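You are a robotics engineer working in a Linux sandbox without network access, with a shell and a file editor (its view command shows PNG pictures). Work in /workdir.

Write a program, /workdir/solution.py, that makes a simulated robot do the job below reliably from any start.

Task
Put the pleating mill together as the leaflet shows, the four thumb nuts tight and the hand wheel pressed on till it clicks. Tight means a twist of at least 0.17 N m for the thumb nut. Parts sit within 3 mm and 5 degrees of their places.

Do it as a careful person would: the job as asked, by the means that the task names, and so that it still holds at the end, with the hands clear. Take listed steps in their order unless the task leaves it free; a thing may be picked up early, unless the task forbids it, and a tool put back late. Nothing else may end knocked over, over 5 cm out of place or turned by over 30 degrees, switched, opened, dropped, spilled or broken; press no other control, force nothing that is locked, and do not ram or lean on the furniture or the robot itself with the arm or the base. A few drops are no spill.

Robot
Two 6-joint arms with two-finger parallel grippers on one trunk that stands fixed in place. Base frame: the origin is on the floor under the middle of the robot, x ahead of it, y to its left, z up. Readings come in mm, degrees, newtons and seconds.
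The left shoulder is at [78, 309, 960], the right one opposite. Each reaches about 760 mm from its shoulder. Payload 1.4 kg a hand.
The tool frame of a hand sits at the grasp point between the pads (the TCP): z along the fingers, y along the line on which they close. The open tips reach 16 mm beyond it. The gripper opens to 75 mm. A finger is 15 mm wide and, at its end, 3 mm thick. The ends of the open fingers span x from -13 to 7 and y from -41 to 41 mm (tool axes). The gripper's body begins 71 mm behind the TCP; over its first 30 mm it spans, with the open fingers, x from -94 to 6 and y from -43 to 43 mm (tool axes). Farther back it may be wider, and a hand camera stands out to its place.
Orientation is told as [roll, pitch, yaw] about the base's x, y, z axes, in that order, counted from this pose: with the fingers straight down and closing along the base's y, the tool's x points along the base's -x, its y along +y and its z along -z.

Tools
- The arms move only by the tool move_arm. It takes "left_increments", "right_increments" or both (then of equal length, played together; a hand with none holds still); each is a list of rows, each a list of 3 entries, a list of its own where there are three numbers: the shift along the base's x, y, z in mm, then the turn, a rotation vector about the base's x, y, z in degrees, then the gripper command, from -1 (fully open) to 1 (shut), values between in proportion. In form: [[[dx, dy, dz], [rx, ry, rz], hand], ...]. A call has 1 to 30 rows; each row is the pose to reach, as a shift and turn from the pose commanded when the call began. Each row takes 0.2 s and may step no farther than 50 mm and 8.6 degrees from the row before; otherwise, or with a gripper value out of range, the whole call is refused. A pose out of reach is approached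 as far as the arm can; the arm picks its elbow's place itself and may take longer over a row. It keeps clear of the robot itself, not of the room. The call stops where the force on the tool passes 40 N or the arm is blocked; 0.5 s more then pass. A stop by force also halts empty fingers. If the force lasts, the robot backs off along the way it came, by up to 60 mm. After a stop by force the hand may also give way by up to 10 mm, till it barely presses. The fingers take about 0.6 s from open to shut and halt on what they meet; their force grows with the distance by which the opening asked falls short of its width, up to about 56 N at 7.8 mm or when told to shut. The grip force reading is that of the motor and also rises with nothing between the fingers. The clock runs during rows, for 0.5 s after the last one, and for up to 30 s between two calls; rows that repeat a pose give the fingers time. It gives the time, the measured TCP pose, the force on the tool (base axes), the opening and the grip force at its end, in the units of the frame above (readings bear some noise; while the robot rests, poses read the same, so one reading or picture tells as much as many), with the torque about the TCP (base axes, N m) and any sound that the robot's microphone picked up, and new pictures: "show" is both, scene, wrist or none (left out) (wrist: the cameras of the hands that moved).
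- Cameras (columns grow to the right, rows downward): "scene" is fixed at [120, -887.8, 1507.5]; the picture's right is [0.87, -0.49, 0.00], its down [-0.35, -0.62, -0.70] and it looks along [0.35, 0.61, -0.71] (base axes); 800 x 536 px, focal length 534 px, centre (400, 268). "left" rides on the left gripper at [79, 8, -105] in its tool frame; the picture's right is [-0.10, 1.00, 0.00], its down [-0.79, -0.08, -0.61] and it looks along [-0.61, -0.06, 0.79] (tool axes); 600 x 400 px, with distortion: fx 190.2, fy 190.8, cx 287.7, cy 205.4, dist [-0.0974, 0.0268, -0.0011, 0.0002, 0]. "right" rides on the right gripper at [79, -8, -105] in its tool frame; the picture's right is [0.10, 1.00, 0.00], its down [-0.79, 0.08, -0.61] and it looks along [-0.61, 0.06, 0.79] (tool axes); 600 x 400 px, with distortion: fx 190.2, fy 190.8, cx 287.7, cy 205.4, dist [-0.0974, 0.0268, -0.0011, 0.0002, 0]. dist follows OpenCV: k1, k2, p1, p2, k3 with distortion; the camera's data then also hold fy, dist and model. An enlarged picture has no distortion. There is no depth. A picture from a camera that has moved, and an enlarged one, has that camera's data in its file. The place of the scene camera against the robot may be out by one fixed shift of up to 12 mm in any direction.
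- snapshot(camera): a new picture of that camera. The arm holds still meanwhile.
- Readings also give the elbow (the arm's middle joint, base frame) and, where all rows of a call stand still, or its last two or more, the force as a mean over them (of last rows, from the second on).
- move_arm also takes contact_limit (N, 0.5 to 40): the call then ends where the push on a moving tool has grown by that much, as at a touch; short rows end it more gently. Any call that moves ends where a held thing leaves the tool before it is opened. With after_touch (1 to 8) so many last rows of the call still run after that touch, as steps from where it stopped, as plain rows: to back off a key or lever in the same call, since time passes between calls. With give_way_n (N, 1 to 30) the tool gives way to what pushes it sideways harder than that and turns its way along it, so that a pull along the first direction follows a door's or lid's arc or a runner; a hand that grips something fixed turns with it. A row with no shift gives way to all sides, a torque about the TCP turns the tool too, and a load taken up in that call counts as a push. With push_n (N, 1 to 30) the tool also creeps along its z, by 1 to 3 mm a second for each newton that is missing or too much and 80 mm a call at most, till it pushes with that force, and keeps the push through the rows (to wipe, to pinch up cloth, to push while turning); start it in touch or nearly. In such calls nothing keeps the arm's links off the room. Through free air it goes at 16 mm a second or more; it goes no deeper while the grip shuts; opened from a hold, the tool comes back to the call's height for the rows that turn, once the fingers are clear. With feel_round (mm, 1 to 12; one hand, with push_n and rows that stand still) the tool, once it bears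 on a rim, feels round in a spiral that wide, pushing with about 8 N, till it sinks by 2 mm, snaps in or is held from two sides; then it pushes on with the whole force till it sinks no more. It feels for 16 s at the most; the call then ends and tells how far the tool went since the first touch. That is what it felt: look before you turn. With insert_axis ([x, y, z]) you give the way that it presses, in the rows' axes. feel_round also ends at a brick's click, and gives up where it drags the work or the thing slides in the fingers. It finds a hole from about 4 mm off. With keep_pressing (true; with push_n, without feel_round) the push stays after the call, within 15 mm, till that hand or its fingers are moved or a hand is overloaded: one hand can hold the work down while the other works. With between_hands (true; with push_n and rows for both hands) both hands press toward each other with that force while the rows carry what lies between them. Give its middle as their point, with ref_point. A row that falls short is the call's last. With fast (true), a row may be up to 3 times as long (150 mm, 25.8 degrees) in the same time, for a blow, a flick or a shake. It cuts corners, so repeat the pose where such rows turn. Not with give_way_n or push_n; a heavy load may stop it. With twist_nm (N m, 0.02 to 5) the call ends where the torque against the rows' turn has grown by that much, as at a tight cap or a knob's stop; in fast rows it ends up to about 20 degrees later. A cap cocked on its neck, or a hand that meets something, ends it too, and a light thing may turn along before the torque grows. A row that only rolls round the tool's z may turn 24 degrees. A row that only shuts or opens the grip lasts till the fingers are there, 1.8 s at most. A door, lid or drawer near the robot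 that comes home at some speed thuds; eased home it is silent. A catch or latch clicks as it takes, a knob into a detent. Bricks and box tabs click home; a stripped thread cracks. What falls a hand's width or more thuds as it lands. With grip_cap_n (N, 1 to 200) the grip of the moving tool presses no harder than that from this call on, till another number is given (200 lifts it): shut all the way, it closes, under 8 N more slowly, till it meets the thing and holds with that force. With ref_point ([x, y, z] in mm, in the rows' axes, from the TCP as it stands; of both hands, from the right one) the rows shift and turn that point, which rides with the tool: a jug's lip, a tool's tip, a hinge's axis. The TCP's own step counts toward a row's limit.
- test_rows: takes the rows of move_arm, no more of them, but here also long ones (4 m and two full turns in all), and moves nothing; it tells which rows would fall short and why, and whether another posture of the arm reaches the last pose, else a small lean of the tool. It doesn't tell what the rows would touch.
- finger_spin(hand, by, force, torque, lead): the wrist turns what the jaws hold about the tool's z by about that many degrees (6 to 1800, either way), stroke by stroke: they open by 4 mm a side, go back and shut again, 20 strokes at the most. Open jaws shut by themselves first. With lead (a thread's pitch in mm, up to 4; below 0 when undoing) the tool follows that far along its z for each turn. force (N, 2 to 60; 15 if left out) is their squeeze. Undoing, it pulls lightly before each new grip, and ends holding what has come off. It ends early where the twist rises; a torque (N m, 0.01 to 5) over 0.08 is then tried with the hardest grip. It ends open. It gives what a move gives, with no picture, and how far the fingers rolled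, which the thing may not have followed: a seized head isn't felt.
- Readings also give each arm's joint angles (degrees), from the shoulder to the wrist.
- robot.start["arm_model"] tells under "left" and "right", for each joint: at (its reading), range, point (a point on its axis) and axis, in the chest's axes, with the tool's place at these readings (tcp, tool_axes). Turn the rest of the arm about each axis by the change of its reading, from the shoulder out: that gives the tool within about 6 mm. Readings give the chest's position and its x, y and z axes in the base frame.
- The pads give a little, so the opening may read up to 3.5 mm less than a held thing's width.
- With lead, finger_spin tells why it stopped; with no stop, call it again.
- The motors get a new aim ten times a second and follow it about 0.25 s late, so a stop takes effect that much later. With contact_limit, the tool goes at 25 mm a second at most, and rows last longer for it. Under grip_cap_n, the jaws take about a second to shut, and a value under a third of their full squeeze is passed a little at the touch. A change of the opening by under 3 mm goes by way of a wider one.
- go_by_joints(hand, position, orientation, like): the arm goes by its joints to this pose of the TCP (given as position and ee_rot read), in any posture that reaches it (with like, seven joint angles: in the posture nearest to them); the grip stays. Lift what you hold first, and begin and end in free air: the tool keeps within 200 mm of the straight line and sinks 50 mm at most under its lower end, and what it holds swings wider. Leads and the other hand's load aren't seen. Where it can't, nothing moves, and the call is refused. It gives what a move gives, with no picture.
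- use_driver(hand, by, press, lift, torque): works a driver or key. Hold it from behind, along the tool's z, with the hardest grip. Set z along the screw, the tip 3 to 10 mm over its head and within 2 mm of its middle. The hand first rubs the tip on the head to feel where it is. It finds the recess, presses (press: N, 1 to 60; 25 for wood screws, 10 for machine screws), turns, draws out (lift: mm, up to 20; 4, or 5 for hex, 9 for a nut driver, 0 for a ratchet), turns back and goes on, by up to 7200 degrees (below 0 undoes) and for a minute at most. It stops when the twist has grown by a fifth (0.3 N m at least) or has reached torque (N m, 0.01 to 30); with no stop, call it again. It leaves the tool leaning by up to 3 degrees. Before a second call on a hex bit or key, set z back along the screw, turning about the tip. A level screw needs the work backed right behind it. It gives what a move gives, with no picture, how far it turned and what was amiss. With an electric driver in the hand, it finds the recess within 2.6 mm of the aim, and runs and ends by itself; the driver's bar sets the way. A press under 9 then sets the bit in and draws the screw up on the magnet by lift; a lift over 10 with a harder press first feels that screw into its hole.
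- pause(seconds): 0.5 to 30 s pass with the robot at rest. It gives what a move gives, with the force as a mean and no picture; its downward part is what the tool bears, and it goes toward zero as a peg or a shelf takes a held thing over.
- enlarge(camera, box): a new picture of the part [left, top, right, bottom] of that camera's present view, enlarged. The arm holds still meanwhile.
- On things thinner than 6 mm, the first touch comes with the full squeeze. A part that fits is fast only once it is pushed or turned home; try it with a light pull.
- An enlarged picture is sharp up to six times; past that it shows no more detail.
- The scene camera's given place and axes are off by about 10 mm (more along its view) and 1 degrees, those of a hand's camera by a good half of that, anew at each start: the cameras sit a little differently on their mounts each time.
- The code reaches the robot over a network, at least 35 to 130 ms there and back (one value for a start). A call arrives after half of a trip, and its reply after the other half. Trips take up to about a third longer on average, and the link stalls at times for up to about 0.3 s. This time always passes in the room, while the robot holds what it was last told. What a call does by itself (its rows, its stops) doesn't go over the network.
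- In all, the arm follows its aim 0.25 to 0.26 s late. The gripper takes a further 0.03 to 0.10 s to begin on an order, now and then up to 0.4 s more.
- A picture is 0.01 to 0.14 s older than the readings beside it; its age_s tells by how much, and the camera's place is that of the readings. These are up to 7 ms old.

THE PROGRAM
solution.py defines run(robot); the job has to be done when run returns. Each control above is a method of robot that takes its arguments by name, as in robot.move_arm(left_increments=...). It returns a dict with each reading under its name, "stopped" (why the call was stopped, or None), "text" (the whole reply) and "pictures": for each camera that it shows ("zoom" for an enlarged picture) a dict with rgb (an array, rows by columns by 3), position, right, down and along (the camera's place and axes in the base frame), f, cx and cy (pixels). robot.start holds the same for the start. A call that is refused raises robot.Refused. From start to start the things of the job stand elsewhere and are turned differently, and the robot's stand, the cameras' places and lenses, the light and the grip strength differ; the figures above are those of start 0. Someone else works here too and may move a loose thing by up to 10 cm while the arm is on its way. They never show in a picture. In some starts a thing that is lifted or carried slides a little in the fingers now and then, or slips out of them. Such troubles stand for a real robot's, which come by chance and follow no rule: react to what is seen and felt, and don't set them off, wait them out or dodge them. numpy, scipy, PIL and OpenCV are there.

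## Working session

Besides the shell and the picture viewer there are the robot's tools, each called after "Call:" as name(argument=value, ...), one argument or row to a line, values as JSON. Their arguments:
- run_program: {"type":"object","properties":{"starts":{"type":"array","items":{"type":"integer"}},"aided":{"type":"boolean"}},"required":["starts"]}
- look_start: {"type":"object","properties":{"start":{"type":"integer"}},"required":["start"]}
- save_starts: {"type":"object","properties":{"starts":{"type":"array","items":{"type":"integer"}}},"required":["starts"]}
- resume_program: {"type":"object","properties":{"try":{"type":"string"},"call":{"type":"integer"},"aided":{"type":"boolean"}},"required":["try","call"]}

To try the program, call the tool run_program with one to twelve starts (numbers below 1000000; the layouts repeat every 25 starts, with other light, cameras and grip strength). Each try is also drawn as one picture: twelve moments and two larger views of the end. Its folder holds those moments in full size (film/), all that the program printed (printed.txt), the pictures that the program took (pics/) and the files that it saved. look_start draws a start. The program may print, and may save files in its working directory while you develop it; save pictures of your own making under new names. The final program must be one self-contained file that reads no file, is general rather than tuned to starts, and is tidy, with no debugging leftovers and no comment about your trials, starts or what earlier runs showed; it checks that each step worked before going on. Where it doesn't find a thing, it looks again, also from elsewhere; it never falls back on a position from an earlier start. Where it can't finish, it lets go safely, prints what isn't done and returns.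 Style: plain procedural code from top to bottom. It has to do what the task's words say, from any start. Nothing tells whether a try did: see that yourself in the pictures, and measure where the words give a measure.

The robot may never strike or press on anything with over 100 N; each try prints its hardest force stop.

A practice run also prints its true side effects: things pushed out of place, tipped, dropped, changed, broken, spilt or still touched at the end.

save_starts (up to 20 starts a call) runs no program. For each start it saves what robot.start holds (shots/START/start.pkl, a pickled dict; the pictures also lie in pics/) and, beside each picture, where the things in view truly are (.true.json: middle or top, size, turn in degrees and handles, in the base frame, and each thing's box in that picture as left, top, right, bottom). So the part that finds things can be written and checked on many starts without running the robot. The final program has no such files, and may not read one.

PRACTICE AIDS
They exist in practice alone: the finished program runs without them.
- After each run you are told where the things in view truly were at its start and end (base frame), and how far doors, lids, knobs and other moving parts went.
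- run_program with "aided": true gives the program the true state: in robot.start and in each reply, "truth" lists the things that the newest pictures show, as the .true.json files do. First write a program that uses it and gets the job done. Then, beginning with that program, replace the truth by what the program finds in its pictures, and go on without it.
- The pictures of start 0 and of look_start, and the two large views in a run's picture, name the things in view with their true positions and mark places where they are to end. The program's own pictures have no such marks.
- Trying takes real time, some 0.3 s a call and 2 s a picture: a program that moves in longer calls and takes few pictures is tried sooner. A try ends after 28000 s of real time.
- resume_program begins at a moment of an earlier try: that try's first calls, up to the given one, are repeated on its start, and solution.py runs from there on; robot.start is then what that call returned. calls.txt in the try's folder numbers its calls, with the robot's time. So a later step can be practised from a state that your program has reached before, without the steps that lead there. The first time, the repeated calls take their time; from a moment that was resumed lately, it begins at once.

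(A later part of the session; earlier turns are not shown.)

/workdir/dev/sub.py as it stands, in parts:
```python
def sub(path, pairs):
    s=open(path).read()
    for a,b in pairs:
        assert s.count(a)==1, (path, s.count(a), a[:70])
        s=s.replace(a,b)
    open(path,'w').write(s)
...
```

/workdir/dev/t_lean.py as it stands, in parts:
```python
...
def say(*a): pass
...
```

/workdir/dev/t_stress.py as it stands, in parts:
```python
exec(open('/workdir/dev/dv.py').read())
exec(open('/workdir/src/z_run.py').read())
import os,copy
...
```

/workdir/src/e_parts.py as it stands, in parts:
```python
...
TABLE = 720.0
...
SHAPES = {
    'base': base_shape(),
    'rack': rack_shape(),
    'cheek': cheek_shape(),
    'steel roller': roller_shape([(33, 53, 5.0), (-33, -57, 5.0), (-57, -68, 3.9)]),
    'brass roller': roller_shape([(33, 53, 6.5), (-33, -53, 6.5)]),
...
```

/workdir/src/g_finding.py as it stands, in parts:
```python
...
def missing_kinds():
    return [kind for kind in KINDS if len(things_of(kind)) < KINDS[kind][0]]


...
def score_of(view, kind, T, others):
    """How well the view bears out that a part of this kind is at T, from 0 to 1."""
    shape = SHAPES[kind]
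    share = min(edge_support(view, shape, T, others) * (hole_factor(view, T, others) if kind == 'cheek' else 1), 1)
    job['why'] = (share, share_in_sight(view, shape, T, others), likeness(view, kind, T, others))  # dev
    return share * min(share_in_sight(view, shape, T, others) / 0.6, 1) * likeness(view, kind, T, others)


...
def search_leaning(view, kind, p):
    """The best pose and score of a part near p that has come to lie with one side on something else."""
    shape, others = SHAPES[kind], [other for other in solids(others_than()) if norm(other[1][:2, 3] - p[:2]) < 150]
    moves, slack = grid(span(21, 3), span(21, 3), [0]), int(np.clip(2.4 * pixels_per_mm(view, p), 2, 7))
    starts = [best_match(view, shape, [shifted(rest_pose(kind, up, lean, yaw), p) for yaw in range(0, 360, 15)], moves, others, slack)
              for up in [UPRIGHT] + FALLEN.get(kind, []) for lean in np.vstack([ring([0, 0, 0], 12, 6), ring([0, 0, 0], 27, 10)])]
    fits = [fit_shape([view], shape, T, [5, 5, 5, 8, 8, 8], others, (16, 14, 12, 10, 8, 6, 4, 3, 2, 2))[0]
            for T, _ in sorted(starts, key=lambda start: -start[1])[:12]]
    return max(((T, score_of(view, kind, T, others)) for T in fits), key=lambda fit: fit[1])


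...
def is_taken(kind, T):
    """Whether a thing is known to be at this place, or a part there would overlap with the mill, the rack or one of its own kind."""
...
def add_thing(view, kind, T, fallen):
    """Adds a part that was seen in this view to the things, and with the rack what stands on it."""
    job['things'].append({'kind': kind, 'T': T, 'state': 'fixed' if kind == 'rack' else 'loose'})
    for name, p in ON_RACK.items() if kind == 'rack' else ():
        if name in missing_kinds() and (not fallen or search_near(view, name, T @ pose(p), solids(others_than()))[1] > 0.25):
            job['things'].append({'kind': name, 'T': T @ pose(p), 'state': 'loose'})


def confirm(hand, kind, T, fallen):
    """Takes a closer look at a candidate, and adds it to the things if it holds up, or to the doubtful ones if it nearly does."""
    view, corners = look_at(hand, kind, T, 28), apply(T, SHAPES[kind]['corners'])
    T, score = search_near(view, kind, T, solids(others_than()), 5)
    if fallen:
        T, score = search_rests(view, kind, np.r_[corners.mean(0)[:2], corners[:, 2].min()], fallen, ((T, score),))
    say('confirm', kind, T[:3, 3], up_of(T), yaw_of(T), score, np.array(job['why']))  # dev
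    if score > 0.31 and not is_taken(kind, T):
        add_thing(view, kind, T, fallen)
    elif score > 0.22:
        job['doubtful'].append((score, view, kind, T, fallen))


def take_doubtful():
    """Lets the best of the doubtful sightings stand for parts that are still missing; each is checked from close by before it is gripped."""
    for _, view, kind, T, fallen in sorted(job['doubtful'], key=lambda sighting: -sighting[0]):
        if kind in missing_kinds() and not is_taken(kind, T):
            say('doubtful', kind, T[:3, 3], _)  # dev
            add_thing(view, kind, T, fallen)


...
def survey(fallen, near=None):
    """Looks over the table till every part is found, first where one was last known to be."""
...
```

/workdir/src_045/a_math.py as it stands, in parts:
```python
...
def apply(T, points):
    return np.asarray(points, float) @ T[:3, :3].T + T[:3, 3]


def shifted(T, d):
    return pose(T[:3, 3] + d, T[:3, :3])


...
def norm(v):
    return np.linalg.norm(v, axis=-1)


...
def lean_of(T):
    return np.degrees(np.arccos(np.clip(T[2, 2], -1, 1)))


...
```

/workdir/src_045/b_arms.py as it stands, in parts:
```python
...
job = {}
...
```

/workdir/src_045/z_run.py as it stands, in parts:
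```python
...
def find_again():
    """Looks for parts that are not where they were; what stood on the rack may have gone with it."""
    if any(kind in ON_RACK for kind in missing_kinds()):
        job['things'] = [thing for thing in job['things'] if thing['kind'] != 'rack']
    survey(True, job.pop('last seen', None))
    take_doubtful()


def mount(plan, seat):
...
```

```bash
cd /workdir; cat src/h_planning.py
```

```text
# ---------------------------------------------------------------- keeping clear of things

MAP_CORNER, MAP_SIZE = np.array([120, -850]), np.array([760, 1450])
MARGINS = (1.5, 3, 5, 8, 12)
CRUISE, OVER_TABLE = TABLE + 72, 2.4
ROBOT_STAND = box_corners([100, -430, 0], [160, 430, 862])


def surface_points(hulls, gap):
    points = []
    for corners in hulls:
        for a, b, c in corners[ConvexHull(corners).simplices]:
            n = int(3 * max(norm(b - a), norm(c - a), norm(c - b)) / gap) + 1
            shares = grid(np.arange(n + 1), np.arange(n + 1)) / n
            points.append(a + shares[shares.sum(1) < 1.001] @ [b - a, c - a])
    points = np.vstack([np.vstack(hulls)] + points)
    return points[np.unique(np.floor(points / gap), axis=0, return_index=True)[1]]


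def hand_points(hand, opening):
    """Points all over the hand in the tool's frame; the fourth number picks the margin that each one needs."""
    if 'skin' not in arms[hand]:
        hulls = FINGERS[1]['hulls']
        finger = np.vstack([hulls[0], surface_points(hulls[:1], 4), surface_points(hulls[1:], 7)])
        palm = np.vstack([PALMS[hand]['corners'], surface_points(PALMS[hand]['hulls'], 9)])
        arms[hand]['skin'] = np.c_[finger, finger[:, 2] < -22], palm[palm[:, 2] > -140]
    finger, palm = arms[hand]['skin']
    finger = finger + [0, opening / 2, 0, 0]
    return np.vstack([finger, finger * [1, -1, 1, 1], np.c_[palm, np.full(len(palm), 2)]])


def load_points(hand):
    """The same for the hand as it is now, with what it holds."""
    points, held = hand_points(hand, opening_of(hand)), arms[hand]['held']
    if held is not None:
        part = apply(held['grip'], surface_points(SHAPES[held['kind']]['hulls'], 6))
        points = np.vstack([points, np.c_[part, np.zeros(len(part))]])
    return points


def height_maps(things):
    """For each margin, how high a point has to be over each place to keep that far from the things."""
    ground = np.zeros(MAP_SIZE, np.float32)
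    hulls = [ROBOT_STAND] + [apply(T, corners) for shape, T in solids(things) for corners in shape['hulls']]
    for points in sorted(hulls, key=lambda points: points[:, 2].max()):
        cells = np.round((points[:, :2] - MAP_CORNER)[:, ::-1] * 8).astype(np.int32)
        cv2.fillConvexPoly(ground, cv2.convexHull(cells), float(points[:, 2].max()), shift=3)
    discs = [cv2.getStructuringElement(cv2.MORPH_ELLIPSE, (2 * int(margin) + 1,) * 2) for margin in MARGINS]
    return np.array([cv2.dilate(ground, disc) + margin for disc, margin in zip(discs, MARGINS)])


def table_map():
    """Where the table is sure to be: amid the things that stand on it."""
    table, points = np.zeros(MAP_SIZE, np.uint8), np.vstack([corners_of(thing) for thing in job['things']])
    cv2.fillConvexPoly(table, cv2.convexHull(np.int32(points[:, :2] - MAP_CORNER)[:, ::-1].copy()), 1)
    return cv2.dilate(table, np.ones((17, 17)))


def table_under(thing):
    """The table's height as it appears where this part lies; far out it may seem some millimetres low."""
    return min(TABLE, corners_of(thing)[:, 2].min())


def headroom(poses, points, maps, levels=(0,), floor=TABLE + OVER_TABLE):
    """For each level of margins and each pose, how far the points could sink; below 0 they are too near to something."""
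    poses, rooms = np.float32(poses).reshape(-1, 4, 4), []
    xyz, classes = np.float32(np.c_[points[:, :3], np.ones(len(points))].T), points[:, 3].astype(np.int32)
    for first in range(0, max(len(poses), 1), 300):
        x, y, z = (poses[first:first + 300, axis] @ xyz for axis in range(3))
        cells = (np.clip(x - MAP_CORNER[0] + 0.5, 0, MAP_SIZE[0] - 1).astype(np.int32) * MAP_SIZE[1]
                 + np.clip(y - MAP_CORNER[1] + 0.5, 0, MAP_SIZE[1] - 1).astype(np.int32))
        over_floor = (z - floor - 1.5 * classes).min(1)
        rooms.append([np.minimum((z - maps.ravel()[cells + np.minimum(classes + level, 4) * MAP_SIZE.prod()]).min(1), over_floor)
                      for level in levels])
    return np.concatenate(rooms, 1)


def raised(hand, T, height):
    """The pose T that much higher, tilted outward if the arm would not reach it otherwise."""
    wanted, angle = min(room_to_move(hand, T), 12), np.radians(bearing(hand, T[:3, 3]))
    poses = np.array([pose(T[:3, 3] + [0, 0, height], turn([tilt * np.sin(angle), -tilt * np.cos(angle), 0]) @ T[:3, :3])
                      for tilt in range(20)])
    return poses[np.argmax(np.minimum(room_to_move(hand, poses), wanted))]


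def swing(hand, A, B):
    """Rows from A to B along which each joint turns evenly."""
    a, b = joints_for(hand, A)[0], joints_for(hand, B)[0]
    way = [chain(hand, a + (b - a) * share)[0] for share in np.linspace(0, 1, 13)]
    count = int(12 * np.max(np.divide([distance(*pair) for pair in zip(way[:-1], way[1:])], [44, 7.8]))) + 1
    return [chain(hand, a + (b - a) * share)[0] for share in eased(count, 4 if count > 2 else 2)]


def travel(hand, goal, opening=None):
    """Goes up, over everything and down to the goal; the other arm gets out of the way first."""
    other = HANDS[hand == 'right']
    if not arms[other].get('parked', True):
        park(other)
    arms[hand].update(parked=False, told=None)
    start, maps = tool_pose(hand), height_maps(others_than())
    opening = arms[hand]['opening'] if opening is None else opening
    points = np.vstack([load_points(hand), hand_points(hand, opening)])
    floor = CRUISE if distance(start, goal)[0] > 70 else TABLE + 15
    lifts = np.maximum(-headroom([start, goal], points, maps, (3,), floor)[0], 0)
    for _ in range(12):
        A, B = raised(hand, start, lifts[0]), raised(hand, goal, lifts[1])
        over = swing(hand, A, B)
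        way = [between(*pair, share / 6) for pair in zip([A] + over, over) for share in range(1, 7)]
        rooms = headroom(way, points, maps, (3,), floor - 12)[0]
        if rooms.min() > -1:
            break
        share = (rooms.argmin() + 0.5) / len(way)
        lifts += (3 - rooms.min()) * np.minimum(2 * np.array([1 - share, share]), 1)
    up = straight(start, A) if lifts[0] > 1 else []
    down = straight(B, goal) if lifts[1] > 1 else []
    return follow(hand, up + over + down, [arms[hand]['opening']] * len(up) + [opening] * len(over + down))


def park(hand):
    travel(hand, pose([330, 400 * SIDE[hand], 960], tool_turn(10 * SIDE[hand], 5)))
    arms[hand]['parked'] = True


# ---------------------------------------------------------------- choosing grasps
# A part is gripped by one of its boxes: middle, half sizes, and the axes along which the fingers may close.
# A box without depth stands for the side of a cylinder.

GRIP_BOXES = {
    'cheek': [((x, 0, 29), (13.8, 9, 29), 'yz') for x in (-21.2, 21.2)] + [((x, 0, 52), (13.8, 9, 6), 'x') for x in (-21.2, 21.2)],
    'steel roller': [((0, 0, 0), (12.7, 30, 0), 'x')],
    'brass roller': [((0, 0, 0), (12.7, 30, 0), 'x')],
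    'feed block': [((0, 0, 18), (27.8, 29, 18), 'xyz')],
    'side guide': [((0, 0, 8), (23, 6, 8), 'xyz')],
    'tray': [((0, 0, 11), (20.5, 27.5, 10.5), 'y'), ((0, 0, 11), (25, 23, 10.5), 'x'), ((23.7, 0, 11), (1.3, 21, 10.5), 'x')],
    'pressure bar': [((0, 0, 6), (35, 9, 6), 'xyz')],
    'spring': [((0, 0, 10), (0, 7.5, 10), 'y'), ((0, 0, 10), (5, 5, 10), 'z')],
    'top plate': [((0, 0, 14), (0, 7.5, 10), 'y')],
    'thumb nut': [((0, 0, 10.5), (0, 11.6, 5.5), 'y'), ((0, 0, 8), (5, 5, 8), 'z')],
    'hand wheel': [((0, 0, 0), (20.3, 9, 0), 'x'), ((0, 0, 0), (14, 9, 14), 'y')],
}
HALF_TURNS = [np.eye(4), pose(R=rz(180))]
ROLLS = [pose(R=ry(angle)) for angle in span(36, 6)]
SPINS = [pose(R=rz(angle)) for angle in range(0, 360, 10)]
SYMMETRIES = {'spring': SPINS, 'thumb nut': SPINS, 'steel roller': ROLLS, 'brass roller': [A @ B for A in HALF_TURNS for B in ROLLS],
              'hand wheel': [pose(R=ry(angle)) for angle in range(0, 360, 6)]}
ENTRIES = {  # heights over its seat: where a part first meets the mill, where it may be let go, where it is safely guided
    'cheek': (102, 0, 20), 'steel roller': (39, 15, 20), 'brass roller': (16, 7.5, 11), 'feed block': (46, 5, 15), 'side guide': (10, 0, 5),
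    'tray': (6, 0, 0), 'pressure bar': (44, 0, 15), 'spring': (32, 0, 22), 'top plate': (12, 0, 5), 'thumb nut': (8.3, 0, 0),
    'hand wheel': (11, 0, 0)}
PICK_GAPS = ((10, 0), (5, 1))  # room beside the part for each finger, and its cost
STROKE_ROOM = 15
GRASPS = {}


def penetrates(shape, points, depth=0.0):
    """For each set of points, whether one of them lies in the shape."""
    result = np.zeros(len(points), bool)
    low, high = shape['corners'].min(0) - 2, shape['corners'].max(0) + 2
    row, column = np.nonzero(np.all((points > low) & (points < high), -1))
    for planes in shape['solids']:
        result[row[(points[row, column] @ planes[:, :3].T + planes[:, 3]).max(1) < -depth]] = True
    return result


def box_grasps(middle, half, axis, up):
    """Tool poses that close on the box along this axis from above, and what speaks against each."""
    y = np.eye(3)[axis]
    frame = pose(middle, np.c_[np.cross(y, up), y, up])
    a, width, b = np.abs(frame[:3, :3].T @ half) * [1, 2, 1]
    face = grid(np.linspace(-a, a, int(a) + 1), [0], np.linspace(-b, b, int(b * (1 if a else 2)) + 1))
    heights = np.arange(max(-b - 9, b - 26) + 1.5, b - 3, 2.5) if b or up[2] else [-7.5, -5, -3, -1.5]
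    choices = grid(span(a + 3, 6 if a > 8 else 3), heights, span(52, 4), [0, 180])
    poses = np.array([pose([u, 0, w], tool_turn(0, tilt) @ rz(flip)) @ pose([0, 0, -16]) for u, w, tilt, flip in choices])
    x, _, z = np.einsum('nji,npj->inp', poses[:, :3, :3], face - poses[:, None, :3, 3])
    touch = (x > -7.5) & (x < 6) & (np.abs(z) < 16)
    count = np.maximum(touch.sum(1), 1)
    mid_x, mid_z = (x * touch).sum(1) / count, (z * touch).sum(1) / count
    spread = np.sqrt((touch * ((x - mid_x[:, None]) ** 2 + (z - mid_z[:, None]) ** 2)).sum(1) / count)
    depth = np.minimum(16 - mid_z, 1.3 * np.minimum(6 - mid_x, mid_x + 7.5))
    keep = (spread > 1.6) & (depth > 2.4) & (choices[:, 2] * np.cos(np.radians(choices[:, 3])) > -38)
    return frame @ poses[keep], np.full(keep.sum(), width), 10 / spread[keep] + 14 / depth[keep] + max(width - 60, 0) / 2 + 1.5 * (axis == 0 and 0 < b < 10)


def grasps_of(kind, up=UPRIGHT):
    """All grasps on a part whose axis up points upward, as tool poses in its frame, widths and costs."""
    key, shape = (kind, up), SHAPES[kind]
    if key not in GRASPS:
        found = [box_grasps(middle, np.array(half), 'xyz'.index(axis), np.array(up, float))
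                 for middle, half, axes in GRIP_BOXES[kind] for axis in axes if not up['xyz'.index(axis)]]
        poses, widths, costs = (np.concatenate(column) for column in zip(*found))
        if kind == 'top plate':
            poses, widths, costs = np.concatenate([spin @ poses for spin in SPINS[:18]]), np.tile(widths, 18), np.tile(costs, 18)
        lever = poses[:, :3, 3] + 8 * poses[:, :3, 2] - shape['corners'].mean(0)
        costs = costs + 0.04 * norm(np.cross(lever, up))
        lowest = ((poses[:, :3, :3] @ FINGERS[1]['hulls'][0].T + poses[:, :3, 3:]).transpose(0, 2, 1) @ up).min(1)
        costs[lowest < (shape['corners'] @ up).min() + 2.5] = np.inf
        keep = np.zeros(len(poses), bool)
        for width in np.unique(widths):
            points, rows = hand_points('right', width + 3.5), np.flatnonzero((widths == width) & np.isfinite(costs))
            points = np.c_[points[points[:, 2] > -75, :3], np.ones(np.sum(points[:, 2] > -75))]
            for some in np.array_split(rows, len(rows) // 500 + 1):
                keep[some] = ~penetrates(shape, (poses[some, :3] @ points.T).transpose(0, 2, 1), -1.2)
        GRASPS[key] = poses[keep], widths[keep], costs[keep]
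    return GRASPS[key]


def tilt_of(T):
    return np.degrees(np.arccos(np.clip(-T[..., 2, 2], -1, 1)))


def reach_costs(hand, poses, rise=0.0, steepest=56):
    """What speaks against each tool pose as far as the arm goes; with rise it has to move well there and that much higher."""
    room = room_to_move(hand, poses)
    if rise:
        room = np.minimum(room, room_to_move(hand, poses + pose([0, 0, rise]) - np.eye(4))) - 4
    tilt = tilt_of(poses)
    cost = 0.025 * tilt + (0.01 if rise else 0.004) * np.maximum(tilt - 26, 0) ** 2 + 0.008 * np.maximum(26 - room, 0) ** 2
    return np.where((room >= 0) & (tilt < steepest), cost + 1.5 * np.abs(poses[..., 2, 1]), np.inf)


def crowding_costs(hand, poses, widths, site):
    """What speaks against each tool pose as far as the things round the site go, and the opening that suits there."""
    costs, openings = np.full(len(poses), np.inf), np.zeros(len(poses))
    for width in np.unique(widths):
        for gap, penalty in site['gaps']:
            rows, opening = np.flatnonzero((widths == width) & (costs > penalty)), min(width + 2 * gap, FULL_OPENING)
            free = headroom(poses[rows], hand_points(hand, opening), site['maps'], (0, 1, 2), site['table'] + OVER_TABLE) >= 0
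            cost = penalty + np.array([np.inf, 3, 1, 0])[free.sum(0)]
            openings[rows] = np.where(cost < costs[rows], opening, openings[rows])
            costs[rows] = np.minimum(cost, costs[rows])
    return costs, openings


def best_grasp(hand, grasps, sites, limit=np.inf):
    """The cheapest grasp that works at every site. A site offers several part poses, each at a cost of its own.

    Gives the cost, the grasp, its width, and for each site the number of the pose, the tool's pose and its opening."""
    poses, widths, costs = grasps
    tools = [site['tools'] if 'tools' in site else np.array(site['poses'])[:, None] @ poses for site in sites]
    tables = [reach_costs(hand, tool, site['rise']) + site['costs'] for tool, site in zip(tools, sites)]
    for T in sites[0].get('shunned', ()):
        tables[0] += 4 * (norm((tools[0] - T)[..., :3, 3]) + 50 * norm((tools[0] - T)[..., :3, 2]) < 16)
    openings = [np.full(table.shape, np.nan) for table in tables]
    while True:
        choices, totals = [table.argmin(0) for table in tables], costs + sum(table.min(0) for table in tables)
        order = np.argsort(totals)[:150]
        order = order[totals[order] < limit]
        if not len(order):
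            return None
        k = order[0]
        if not any(np.isnan(opening[choice[k], k]) for opening, choice in zip(openings, choices)):
            return {'cost': totals[k], 'hand': hand, 'grasp': poses[k], 'width': widths[k], 'choices': [choice[k] for choice in choices],
                    'tools': [tool[choice[k], k] for tool, choice in zip(tools, choices)],
                    'openings': [opening[choice[k], k] for opening, choice in zip(openings, choices)]}
        for site, tool, table, opening, choice in zip(sites, tools, tables, openings, choices):
            some = order[np.isnan(opening[choice[order], order]) & np.isfinite(sum(table.min(0)[order] for table in tables))]
            extra, opening[choice[some], some] = crowding_costs(hand, tool[choice[some], some], widths[some], site)
            table[choice[some], some] += extra


def cheapest(plans):
    return min([plan for plan in plans if plan], key=lambda plan: plan['cost'], default=None)


def pick_site(thing):
    poses = [thing['T'] @ same for same in SYMMETRIES.get(thing['kind'], HALF_TURNS)]
    return {'poses': poses, 'costs': 0, 'rise': 0, 'maps': height_maps(others_than(thing)), 'gaps': PICK_GAPS,
            'table': table_under(thing), 'shunned': thing.get('shunned', [])}


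def runs_back(good):
    """For each entry of a ring, how many good ones follow it backward without a gap, itself counted."""
    return np.cumprod([np.roll(good, k, 0) for k in range(len(good))], 0).sum(0)


def seat_site(hand, kind, seat):
    """The places in which a part may be let go: its seat, or above it for parts that find the last of the way by themselves.

    The tray is set down short of its place, front edge first. A nut is best put on so that a long clockwise stroke can follow,
    and the wheel with the camera facing it."""
    entry, drop, _ = ENTRIES[kind]
    places = [(shifted(seat, [0, 0, height]), 0.3 * height) for height in np.arange(0, drop + 1, 2.5)]
    if kind == 'tray':
        places = [(seat @ pose([back - 25, 0, 0], ry(-pitch)) @ pose([25, 0, 0]), 0.02 * (pitch - 14) ** 2 + 0.1 * back)
                  for back in (6, 10) for pitch in range(11, 29, 3)]
    sames = SYMMETRIES.get(kind, HALF_TURNS)
    poses = np.array([job['mill'] @ place @ same for place, _ in places for same in sames])
    costs = np.repeat([cost for _, cost in places], len(sames))[:, None]
    if kind == 'thumb nut':
        strokes = runs_back(room_to_move(hand, poses[:, None] @ grasps_of(kind)[0]) > STROKE_ROOM)
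        costs = np.where(strokes > 4, 60 / np.maximum(strokes, 1) + 200 / np.maximum(strokes.max(0), 1) - 13, np.inf)
    if kind == 'hand wheel':
        costs = costs + 30 * (grasps_of(kind)[0][:, 1, 0] > -0.3) - 8
    return {'poses': poses, 'costs': costs, 'rise': entry + 10, 'maps': height_maps(others_than()), 'gaps': ((4, 0), (2.5, 0.7)),
            'table': TABLE, 'parts': [(place, same) for place, _ in places for same in sames]}


def free_places(thing, hands):
    """The most open places on the table that the hands reach with ease; a long part may fit there in some directions only."""
    radius = norm(SHAPES[thing['kind']]['corners'][:, :2]).max()
    room = cv2.distanceTransform(np.uint8(height_maps(others_than(thing))[0] < TABLE) & job['table'], cv2.DIST_L2, 5)
    places = grid(np.arange(315 + radius, 600, 8), np.arange(-560, 300, 8.0))
    room = room[tuple((places - MAP_CORNER).astype(int).T)] - radius
    far = np.max([norm(places - arm_axis(hand)[:2]) for hand in hands], 0)
    merit, chosen = np.minimum(room, 50) - 15 * (room < 10) - 0.3 * np.maximum(np.abs(far - 420) - 50, 0), []
    merit[room < min(-0.4 * radius, room.max() - 1)] = -np.inf
    while len(chosen) < 6 and np.isfinite(merit.max()):
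        chosen.append(places[merit.argmax()])
        merit[norm(places - chosen[-1]) < 45] = -np.inf
    return chosen


def table_site(thing, hands, up):
    """Places on which the part could lie with this axis up, turned in steps of 15 degrees; those too near to something cannot be chosen."""
    poses = [pose([x, y, TABLE], rz(yaw)) @ rest_pose(thing['kind'], up) for x, y in free_places(thing, hands) for yaw in range(0, 360, 15)]
    site, skin = pick_site(thing), surface_points(SHAPES[thing['kind']]['hulls'], 6)
    free = headroom(poses, np.c_[skin, np.zeros(len(skin))], site['maps'], (3,), 0)[0] >= 0
    return dict(site, shunned=[], table=TABLE, poses=np.array(poses), costs=np.where(free, 0, np.inf)[:, None], gaps=((6, 0), (3, 1)))


def stage_site(thing, hand, then, up):
    """Places to put the part down, each at the cost of taking it up from there with the grasp of the plan then.

    A part that lay with another axis up may be left leaning, and falls the rest of the way by itself."""
    site = table_site(thing, {hand, then['hand']}, then['up'])
    tools = site['poses'] @ then['grasp']
    crowding = crowding_costs(then['hand'], tools, np.full(len(tools), then['width']), dict(site, gaps=PICK_GAPS))[0]
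    period = (KINDS[thing['kind']][2] or 15) // 15 if then['up'] == UPRIGHT else 24
    costs = (reach_costs(then['hand'], tools) + crowding).reshape(-1, 24 // period, period)
    costs = np.repeat(costs.min(1, keepdims=True), 24 // period, 1).ravel() + site['costs'][:, 0]
    poses, costs = site['poses'][np.isfinite(costs)], costs[np.isfinite(costs), None]
    if up != then['up']:
        rest, lean = rest_pose(thing['kind'], then['up']), pose(R=turn(20 * np.cross(up, then['up'])))
        lift = pose([0, 0, -apply(rest @ lean, SHAPES[thing['kind']]['corners'])[:, 2].min()])
        poses, costs = np.vstack([poses, lift @ poses @ lean]), np.vstack([costs, costs + 3])
    return dict(site, poses=poses, costs=costs)


def askew_site(thing, grasps):
    """Picks in which the pads meet the part at a slant and turn it their way as they close."""
    site = pick_site(thing)
    tools = (np.array(site['poses'])[:, None] @ grasps[0])[:, None]
    slants = grid(span(45, 15) if KINDS[thing['kind']][2] else [0], span(20, 10))
    pads, level = tools[..., :3, 3] + 8 * tools[..., :3, 2], np.cross(tools[..., :3, 1], [0, 0, 1])
    turns = slants[:, 0, None, None] * np.array([0, 0, 1]) + slants[:, 1, None, None] * level
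    R = Rotation.from_rotvec(turns.reshape(-1, 3), degrees=True).as_matrix().reshape(*turns.shape, 3) @ tools[..., :3, :3]
    tools = np.repeat(tools, len(slants), 1)
    tools[..., :3, :3], tools[..., :3, 3] = R, pads - 8 * R[..., 2]
    return dict(site, tools=tools.reshape(-1, *tools.shape[2:]), costs=np.tile(2 + np.abs(slants) @ [0.04, 0.12], len(tools))[:, None],
                maps=height_maps(others_than()), gaps=((11, 0), (18, 0.2), (28, 0.4), (6, 1)))


def grasps_between(kind, up, other_up):
    """The grasps that come from above in both ways of lying."""
    grasps = grasps_of(kind, up)
    return [column[grasps[0][:, :3, 2] @ other_up < -0.4] for column in grasps]


def relay_plan(hand, thing, then, limit, askew):
    """Brings the part to where the grasp of the plan then can take it."""
    up = up_of(thing['T'])
    grasps = grasps_between(thing['kind'], up, then['up'])
    if norm(thing['T'][:2, 3] - arm_axis(hand)[:2]) > 740:
        return None
    if askew:
        grasps = [column[(grasps[0][:, :3, 2] @ up > -0.94) & (grasps[0][:, :3, 0] @ up < 0)] for column in grasps]
    if not len(grasps[0]):
        return None
    site = askew_site(thing, grasps) if askew else pick_site(thing)
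    tools = site['tools'] if askew else np.array(site['poses'])[:, None] @ grasps[0]
    keep, stage = np.isfinite(reach_costs(hand, tools).min(0)), stage_site(thing, hand, then, up)
    if not keep.any() or not len(stage['poses']):
        return None
    return best_grasp(hand, [column[keep] for column in grasps], [dict(site, tools=tools[:, keep]), stage], limit)


def best_relay(things, then, best):
    """The plan best, or a cheaper one that brings one of the things to where the plan then can begin."""
    for askew, least in ((False, 5), (True, 10)):
        for thing in things:
            for hand in HANDS:
                extra = then['cost'] - 2 + 6 * thing.get('relays', 0)
                limit = (best['cost'] if best else np.inf) - extra
                plan = relay_plan(hand, thing, then, limit, askew) if limit > least else None
                if plan:
                    best = dict(plan, cost=plan['cost'] + extra, thing=thing, askew=askew)
    return best


def righting_plans(thing, final):
    """For each side on which the part can lie, the best way to stand it upright from a good place."""
    for up in FALLEN.get(thing['kind'], ()):
        grasps = grasps_between(thing['kind'], up, UPRIGHT)
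        sites = {hand: [table_site(thing, {hand}, up), stage_site(thing, hand, final, up)] for hand in HANDS}
        plan = cheapest(best_grasp(hand, grasps, sites[hand]) for hand in HANDS if len(sites[hand][1]['poses']))
        if plan:
            yield dict(plan, up=up)


def seating_plan(kind, seat):
    """The sites of a seat for both hands, and the grasp that suits it best or None."""
    sites = {hand: seat_site(hand, kind, seat) for hand in HANDS}
    final = cheapest(best_grasp(hand, grasps_of(kind), [sites[hand]]) for hand in HANDS)
    return sites, final and dict(final, up=UPRIGHT)


def plan_step(kind, seat):
    """The best way to get a part of this kind toward its seat: straight there, or first to a better place on the table."""
    (sites, final), best = seating_plan(kind, seat), None
    if final is None:
        return None
    things = sorted(things_of(kind, 'loose'), key=lambda thing: norm(thing['T'][:2, 3] - arm_axis(final['hand'])[:2]))
    for thing in things:
        for hand in HANDS if up_of(thing['T']) == UPRIGHT else ():
            plan = best_grasp(hand, grasps_of(kind), [pick_site(thing), sites[hand]], best['cost'] if best else np.inf)
            if plan:
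                place, same = sites[hand]['parts'][plan['choices'][1]]
                best = dict(plan, thing=thing, place=place, same=same)
    best = best_relay(things, final, best)
    fallen = [thing for thing in things if up_of(thing['T']) != UPRIGHT]
    for then in righting_plans(fallen[0], final) if fallen and not best else ():
        best = best_relay(fallen, then, best)
    return best


def push_plan(hand, thing, way, length, height, turns, press=0):
    """The best way for the closed finger tips, at this height, to push a part that far along the way; or None.

    The hand is yawed, tilted and rolled by one of the turns. Where it barely reaches behind the part, it may press on its far edge so deep."""
    middle, tips = corners_of(thing).mean(0), FINGERS[1]['hulls'][0] * [[[1, 1, 1]], [[1, -1, 1]]]
    skin = surface_points([apply(thing['T'], hull) for hull in SHAPES[thing['kind']]['hulls']], 4) - middle
    behind = np.max(-skin[np.abs(np.cross(skin, way)[:, 2]) < 9] @ way, initial=0)
    hands = np.array([pose(R=rz(yaw) @ ry(-tilt) @ rz(roll) @ DOWN) @ pose([3 * bool(press), 0, -16]) for yaw, tilt, roll in turns])
    hands[:, 2, 3] += height - (hands[:, 2, :3] @ tips.reshape(-1, 3).T + hands[:, 2, 3:]).min(1)
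    starts = np.concatenate([hands + pose(np.r_[middle[:2], 0] - (behind + gap) * way) - np.eye(4) for gap in range(10 if press else 6, 40, 4)])
    path = np.array([starts + pose(share * (length + 8) * way) - np.eye(4) for share in np.linspace(0, 1, 5)])
    costs, points = reach_costs(hand, starts, 0, 66) + reach_costs(hand, path[-1], 0, 66) / 2, hand_points(hand, 0)
    dips = np.maximum(-headroom(starts, points[points[:, 3] == 0], height_maps([thing]), (1,), 0)[0], 0)
    rows = np.flatnonzero((np.cumsum(dips.reshape(-1, len(hands)) == 0, 0) < 2).ravel() & (dips <= press) & np.isfinite(costs))
    rooms = headroom(path[:, rows], points, height_maps(others_than(thing)), (0, 1), table_under(thing) + OVER_TABLE)
    rooms = rooms.reshape(2, 5, -1).min(1)
    costs = costs[rows] + 0.3 * dips[rows] + np.array([np.inf, 4, 0])[(rooms >= 0).sum(0)]
    if not np.isfinite(costs).any():
        return None
    row = rows[costs.argmin()]
    return {'cost': costs.min(), 'hand': hand, 'thing': thing, 'tools': path[[0, -1], row], 'shift': length * way, 'dip': dips[row]}


def rake_plans(hand, thing):
    """Ways to draw a part nearer with the broad back of a finger, one for each direction that is free and keeps it on the table."""
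    corners, maps = corners_of(thing), height_maps(others_than(thing))
    skin = surface_points([apply(thing['T'], hull) for hull in SHAPES[thing['kind']]['hulls']], 4)
    for course in span(75, 15):
        yaw = bearing(hand, corners.mean(0)) + course
        way = rz(yaw) @ [-1, 0, 0]
        free = headroom([pose(length * way) for length in range(5, 75, 5)], np.c_[skin, np.ones(len(skin))], maps, floor=0)[0] >= 0
        cells = (corners.mean(0) + np.arange(25, 95, 5)[:, None] * way)[:, :2] - MAP_CORNER
        length = 5 * np.cumprod(free & (job['table'][tuple(cells.astype(int).T)] > 0)).sum() - 5
        height = max(min(corners[:, 2].max() - 8, corners[:, 2].min() + 12), corners[:, 2].min() + 4.5)
        for length in range(length, 15, -20):
            plan = push_plan(hand, thing, way, length, height, grid([yaw], np.arange(0, 66, 2), [-90, 90]), 12)
            if plan:
                yield dict(plan, cost=plan['cost'] - 0.3 * length * np.cos(np.radians(course)))
                break


def rake_plan(things):
    return cheapest(plan for thing in things for hand in HANDS for plan in rake_plans(hand, thing))


def early_plan(thing, seat, built):
    """A way to lift or rake a part from behind the mill, if it will be hard to get at once the parts built are in; or None."""
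    near = [min(norm(T[:2, 3] - arm_axis(hand)[:2]) for hand in HANDS) for T in (thing['T'], job['mill'])]
    if near[0] < near[1] or norm((thing['T'] - job['mill'])[:2, 3]) > 250:
        return None
    final = seating_plan(thing['kind'], seat)[1]
    now, things = final and best_relay([thing], final, None), job['things']
    if now is None:
        return rake_plan([thing])
    job['things'] = things + built
    later = best_relay([thing], final, None)
    job['things'] = things
    say('early', thing['kind'], thing['T'][:2, 3], now and now['cost'], later and later['cost'])  # dev
    return now if later is None or later['cost'] > now['cost'] + 3.5 else None
```

```bash
cd /workdir; cat > /tmp/e1.py <<'EOF'
exec(open('dev/sub.py').read())
sub('src/g_finding.py', [
('''    return max(((T, score_of(view, kind, T, others)) for T in fits), key=lambda fit: fit[1])
''','''    T, score = max(((T, score_of(view, kind, T, others)) for T in fits), key=lambda fit: fit[1])
    corners = apply(T, shape['corners'])
    ray = corners.mean(0) - view['T'][:3, 3]
    return shifted(T, ray / ray[2] * max(TABLE - corners[:, 2].min(), 0)), score
'''),
('''    elif score > 0.22:
        job['doubtful'].append((score, view, kind, T, fallen))
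''','''    elif score > 0.15:
        job['doubtful'].append((score, view, kind, T, fallen))
'''),
('''        if kind in missing_kinds() and not is_taken(kind, T):
            say('doubtful', kind, T[:3, 3], _)  # dev
            add_thing(view, kind, T, fallen)
''','''        if score > 0.22 and kind in missing_kinds() and not is_taken(kind, T):
            say('doubtful', kind, T[:3, 3], score)  # dev
            add_thing(view, kind, T, fallen)
'''),
('''    for _, view, kind, T, fallen in sorted(job['doubtful'], key=lambda sighting: -sighting[0]):
''','''    for score, view, kind, T, fallen in sorted(job['doubtful'], key=lambda sighting: -sighting[0]):
'''),
('''def take_doubtful():
''','''def take_leaning():
    """Tries whether a part that is still missing leans on something at one of the places of the best doubtful sightings."""
    tried = []
    for _, view, kind, T, fallen in sorted(job['doubtful'], key=lambda sighting: -sighting[0]):
        p = np.r_[apply(T, SHAPES[kind]['corners']).mean(0)[:2], TABLE]
        if kind in missing_kinds() and len(tried) < 10 and sum(norm(p - other) < 30 for other in tried) < 2:
            tried.append(p)
            T, score = search_leaning(view, kind, p)
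            say('leaning', kind, T[:3, 3], lean_of(T), score, is_taken(kind, T))  # dev
            if score > 0.5 and not is_taken(kind, T):
                add_thing(view, kind, T, fallen)


def take_doubtful():
'''),
])
sub('src/z_run.py', [
('''    survey(True, job.pop('last seen', None))
    take_doubtful()
''','''    survey(True, job.pop('last seen', None))
    take_leaning()
    take_doubtful()
''')])
EOF
python /tmp/e1.py; time python dev/t_lean.py; grep -n "candidate\|confirm\|doubtful\|forget" runs/045_start330/say.txt | tail -40 | cut -c1-170
```

```text
[824, 824]
77 [ 461.85 -284.13  720.  ] 11.4 0.6715456352556796 (np.float64(0.5033855785588588), np.float64(1.0), np.float32(0.92031974)) [ 457.33 -282.86  741.39] (0, 1, 0) 720.0 False
104 [ 460.43 -282.43  720.  ] 11.1 0.7022742701290398 (np.float64(0.34342433793213056), np.float64(1.0), np.float32(0.9412412)) [ 454.64 -284.32  741.56] (0, 1, 0) 720.0 False
75 [ 562.26 -180.82  720.  ] 11.9 0.2871369916889417 (np.float64(0.1740401093833218), np.float64(0.7236180904522613), np.float32(0.99939203)) [ 528.42 -181.93  754.53] (0, 0, -1) 720.0 True
78 [ 543.4  -181.64  720.  ] 13.0 0.3290809771646997 (np.float64(0.3294071797291788), np.float64(0.6554621848739496), np.float32(0.9990097)) [ 537.52 -181.83  753.73] (0, 0, 1) 720.0091932013512 True
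175 [ 568.69 -417.41  734.92] taken True 4.8 0.39196319364760723 [ 571.12 -417.43  742.01] True
190 [ 570.34 -428.71  734.97] taken True 4.5 0.4559792161356377 [ 585.02 -416.35  750.91] True
195 [ 565.54 -343.24  735.02] taken False 4.1 0.4233296234548135 [ 565.84 -334.19  749.11] True
204 [ 577.96 -416.91  735.03] taken True 3.9 0.45492978001167317 [ 586.63 -428.83  749.6 ] True
163 [ 558.16 -332.08  726.06] taken True 4.1 0.5260678281336294 [ 555.66 -341.9   750.55] True
1385:3124 c1089 v764 candidate cheek [744.04 -38.44 755.15] 0.21
1386:3124 c1090 v765 confirm cheek [781.77 -52.12 755.13] (1, 0, 0) 149.51 0.19 [0.17 0.84 0.72]
1387:3124 c1090 v765 candidate cheek [736.73  -6.6  755.07] 0.20
1388:3124 c1091 v766 confirm cheek [734.46  -5.5  755.07] (1, 0, 0) 157.47 0.16 [0.24 0.45 0.76]
1389:3124 c1091 v766 candidate cheek [736.22  -6.28 755.14] 0.20
1390:3124 c1092 v767 confirm cheek [735.39  -6.97 755.12] (1, 0, 0) 158.28 0.14 [0.22 0.45 0.76]
1391:3124 c1092 v767 candidate cheek [766.04 -63.57 754.9 ] 0.19
1392:3124 c1093 v768 confirm cheek [792.62 -59.21 777.9 ] (0, 0, -1) -36.84 0.19 [0.26 0.63 0.73]
1393:3124 c1093 v768 candidate cheek [764.54 -50.42 719.91] 0.19
1394:3124 c1094 v769 confirm cheek [783.69 -52.9  754.88] (1, 0, 0) 149.58 0.19 [0.22 0.81 0.74]
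1395:3124 c1094 v769 candidate cheek [760.46 -91.67 729.13] 0.19
1396:3124 c1095 v770 confirm cheek [781.46 -52.43 755.22] (1, 0, 0) 160.10 0.10 [0.16 0.9  0.69]
1397:3124 c1095 v770 candidate cheek [795.12 -75.22 755.11] 0.19
1398:3124 c1096 v771 confirm cheek [813.85 -70.1  778.08] (0, 0, -1) 145.11 0.21 [0.33 0.49 0.78]
1399:3158 c1099 v772 candidate cheek [529.63  81.04 729.06] 0.45
1400:3158 c1100 v773 confirm cheek [558.8  130.65 729.03] (0, 1, 0) -30.04 0.39 [0.25 0.76 1.  ]
1403:3188 c1103 v774 forget cheek [558.8  130.65 729.03]
1404:3198 c1107 v775 candidate cheek [ 761.6  -142.56  778.34] 0.18
1405:3198 c1108 v776 confirm cheek [ 741.32 -124.84  729.18] (0, 1, 0) 58.82 0.13 [0.12 1.   0.74]
1406:3198 c1108 v776 candidate cheek [ 747.98 -200.15  719.86] 0.18
1407:3198 c1109 v777 confirm cheek [ 767.96 -181.98  728.91] (0, 1, 0) 148.82 0.13 [0.18 1.   0.35]
1408:3219 c1112 v778 candidate cheek [768.46 -47.32 778.07] 0.25
1409:3219 c1113 v779 confirm cheek [788.8  -61.33 778.26] (0, 0, -1) 99.53 0.19 [0.26 0.77 0.72]
1410:3219 c1113 v779 candidate cheek [739.23 -37.12 754.93] 0.25
1411:3219 c1114 v780 confirm cheek [781.84 -53.03 754.87] (1, 0, 0) 149.74 0.22 [0.24 0.8  0.72]
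1412:3219 c1114 v780 candidate cheek [767.57 -24.28 754.93] 0.22
1413:3219 c1115 v781 confirm cheek [791.1  -58.9  777.95] (0, 0, -1) -60.14 0.24 [0.34 0.69 0.72]
1414:3219 c1115 v781 candidate cheek [737.91 -30.92 729.15] 0.21
1415:3219 c1116 v782 confirm cheek [782.14 -50.93 778.22] (0, 0, -1) 130.69 0.18 [0.25 0.63 0.72]
1416:3219 c1116 v782 candidate cheek [737.96 -30.88 729.13] 0.21
1417:3219 c1117 v783 confirm cheek [782.12 -50.96 778.19] (0, 0, -1) 172.15 0.18 [0.25 0.63 0.72]
1418:3219 c1117 v783 candidate cheek [737.96 -30.87 729.13] 0.21
1419:3219 c1118 v784 confirm cheek [782.09 -52.25 720.16] (0, 0, 1) 157.06 0.18 [0.25 0.64 0.72]
1420:3219 c1118 v784 candidate cheek [731.36 -25.46 755.11] 0.20
1421:3219 c1119 v785 confirm cheek [781.69 -52.45 755.09] (1, 0, 0) 158.60 0.15 [0.24 0.78 0.67]
1422:3219 c1119 v785 candidate cheek [ 779.41 -104.31  754.87] 0.20
1423:3219 c1120 v786 confirm cheek [809.75 -95.33 719.87] (0, 0, 1) 148.70 0.10 [0.13 0.86 0.63]
1424:3249 c1123 v787 candidate cheek [530.22  80.79 728.99] 0.45
1425:3249 c1124 v788 confirm cheek [559.08 130.54 728.98] (0, 1, 0) -29.99 0.41 [0.26 0.76 1.  ]
1428:3276 c1127 v789 forget cheek [559.08 130.54 728.98]
real	1m12.206s
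user	1m10.875s
sys	0m0.249s
```

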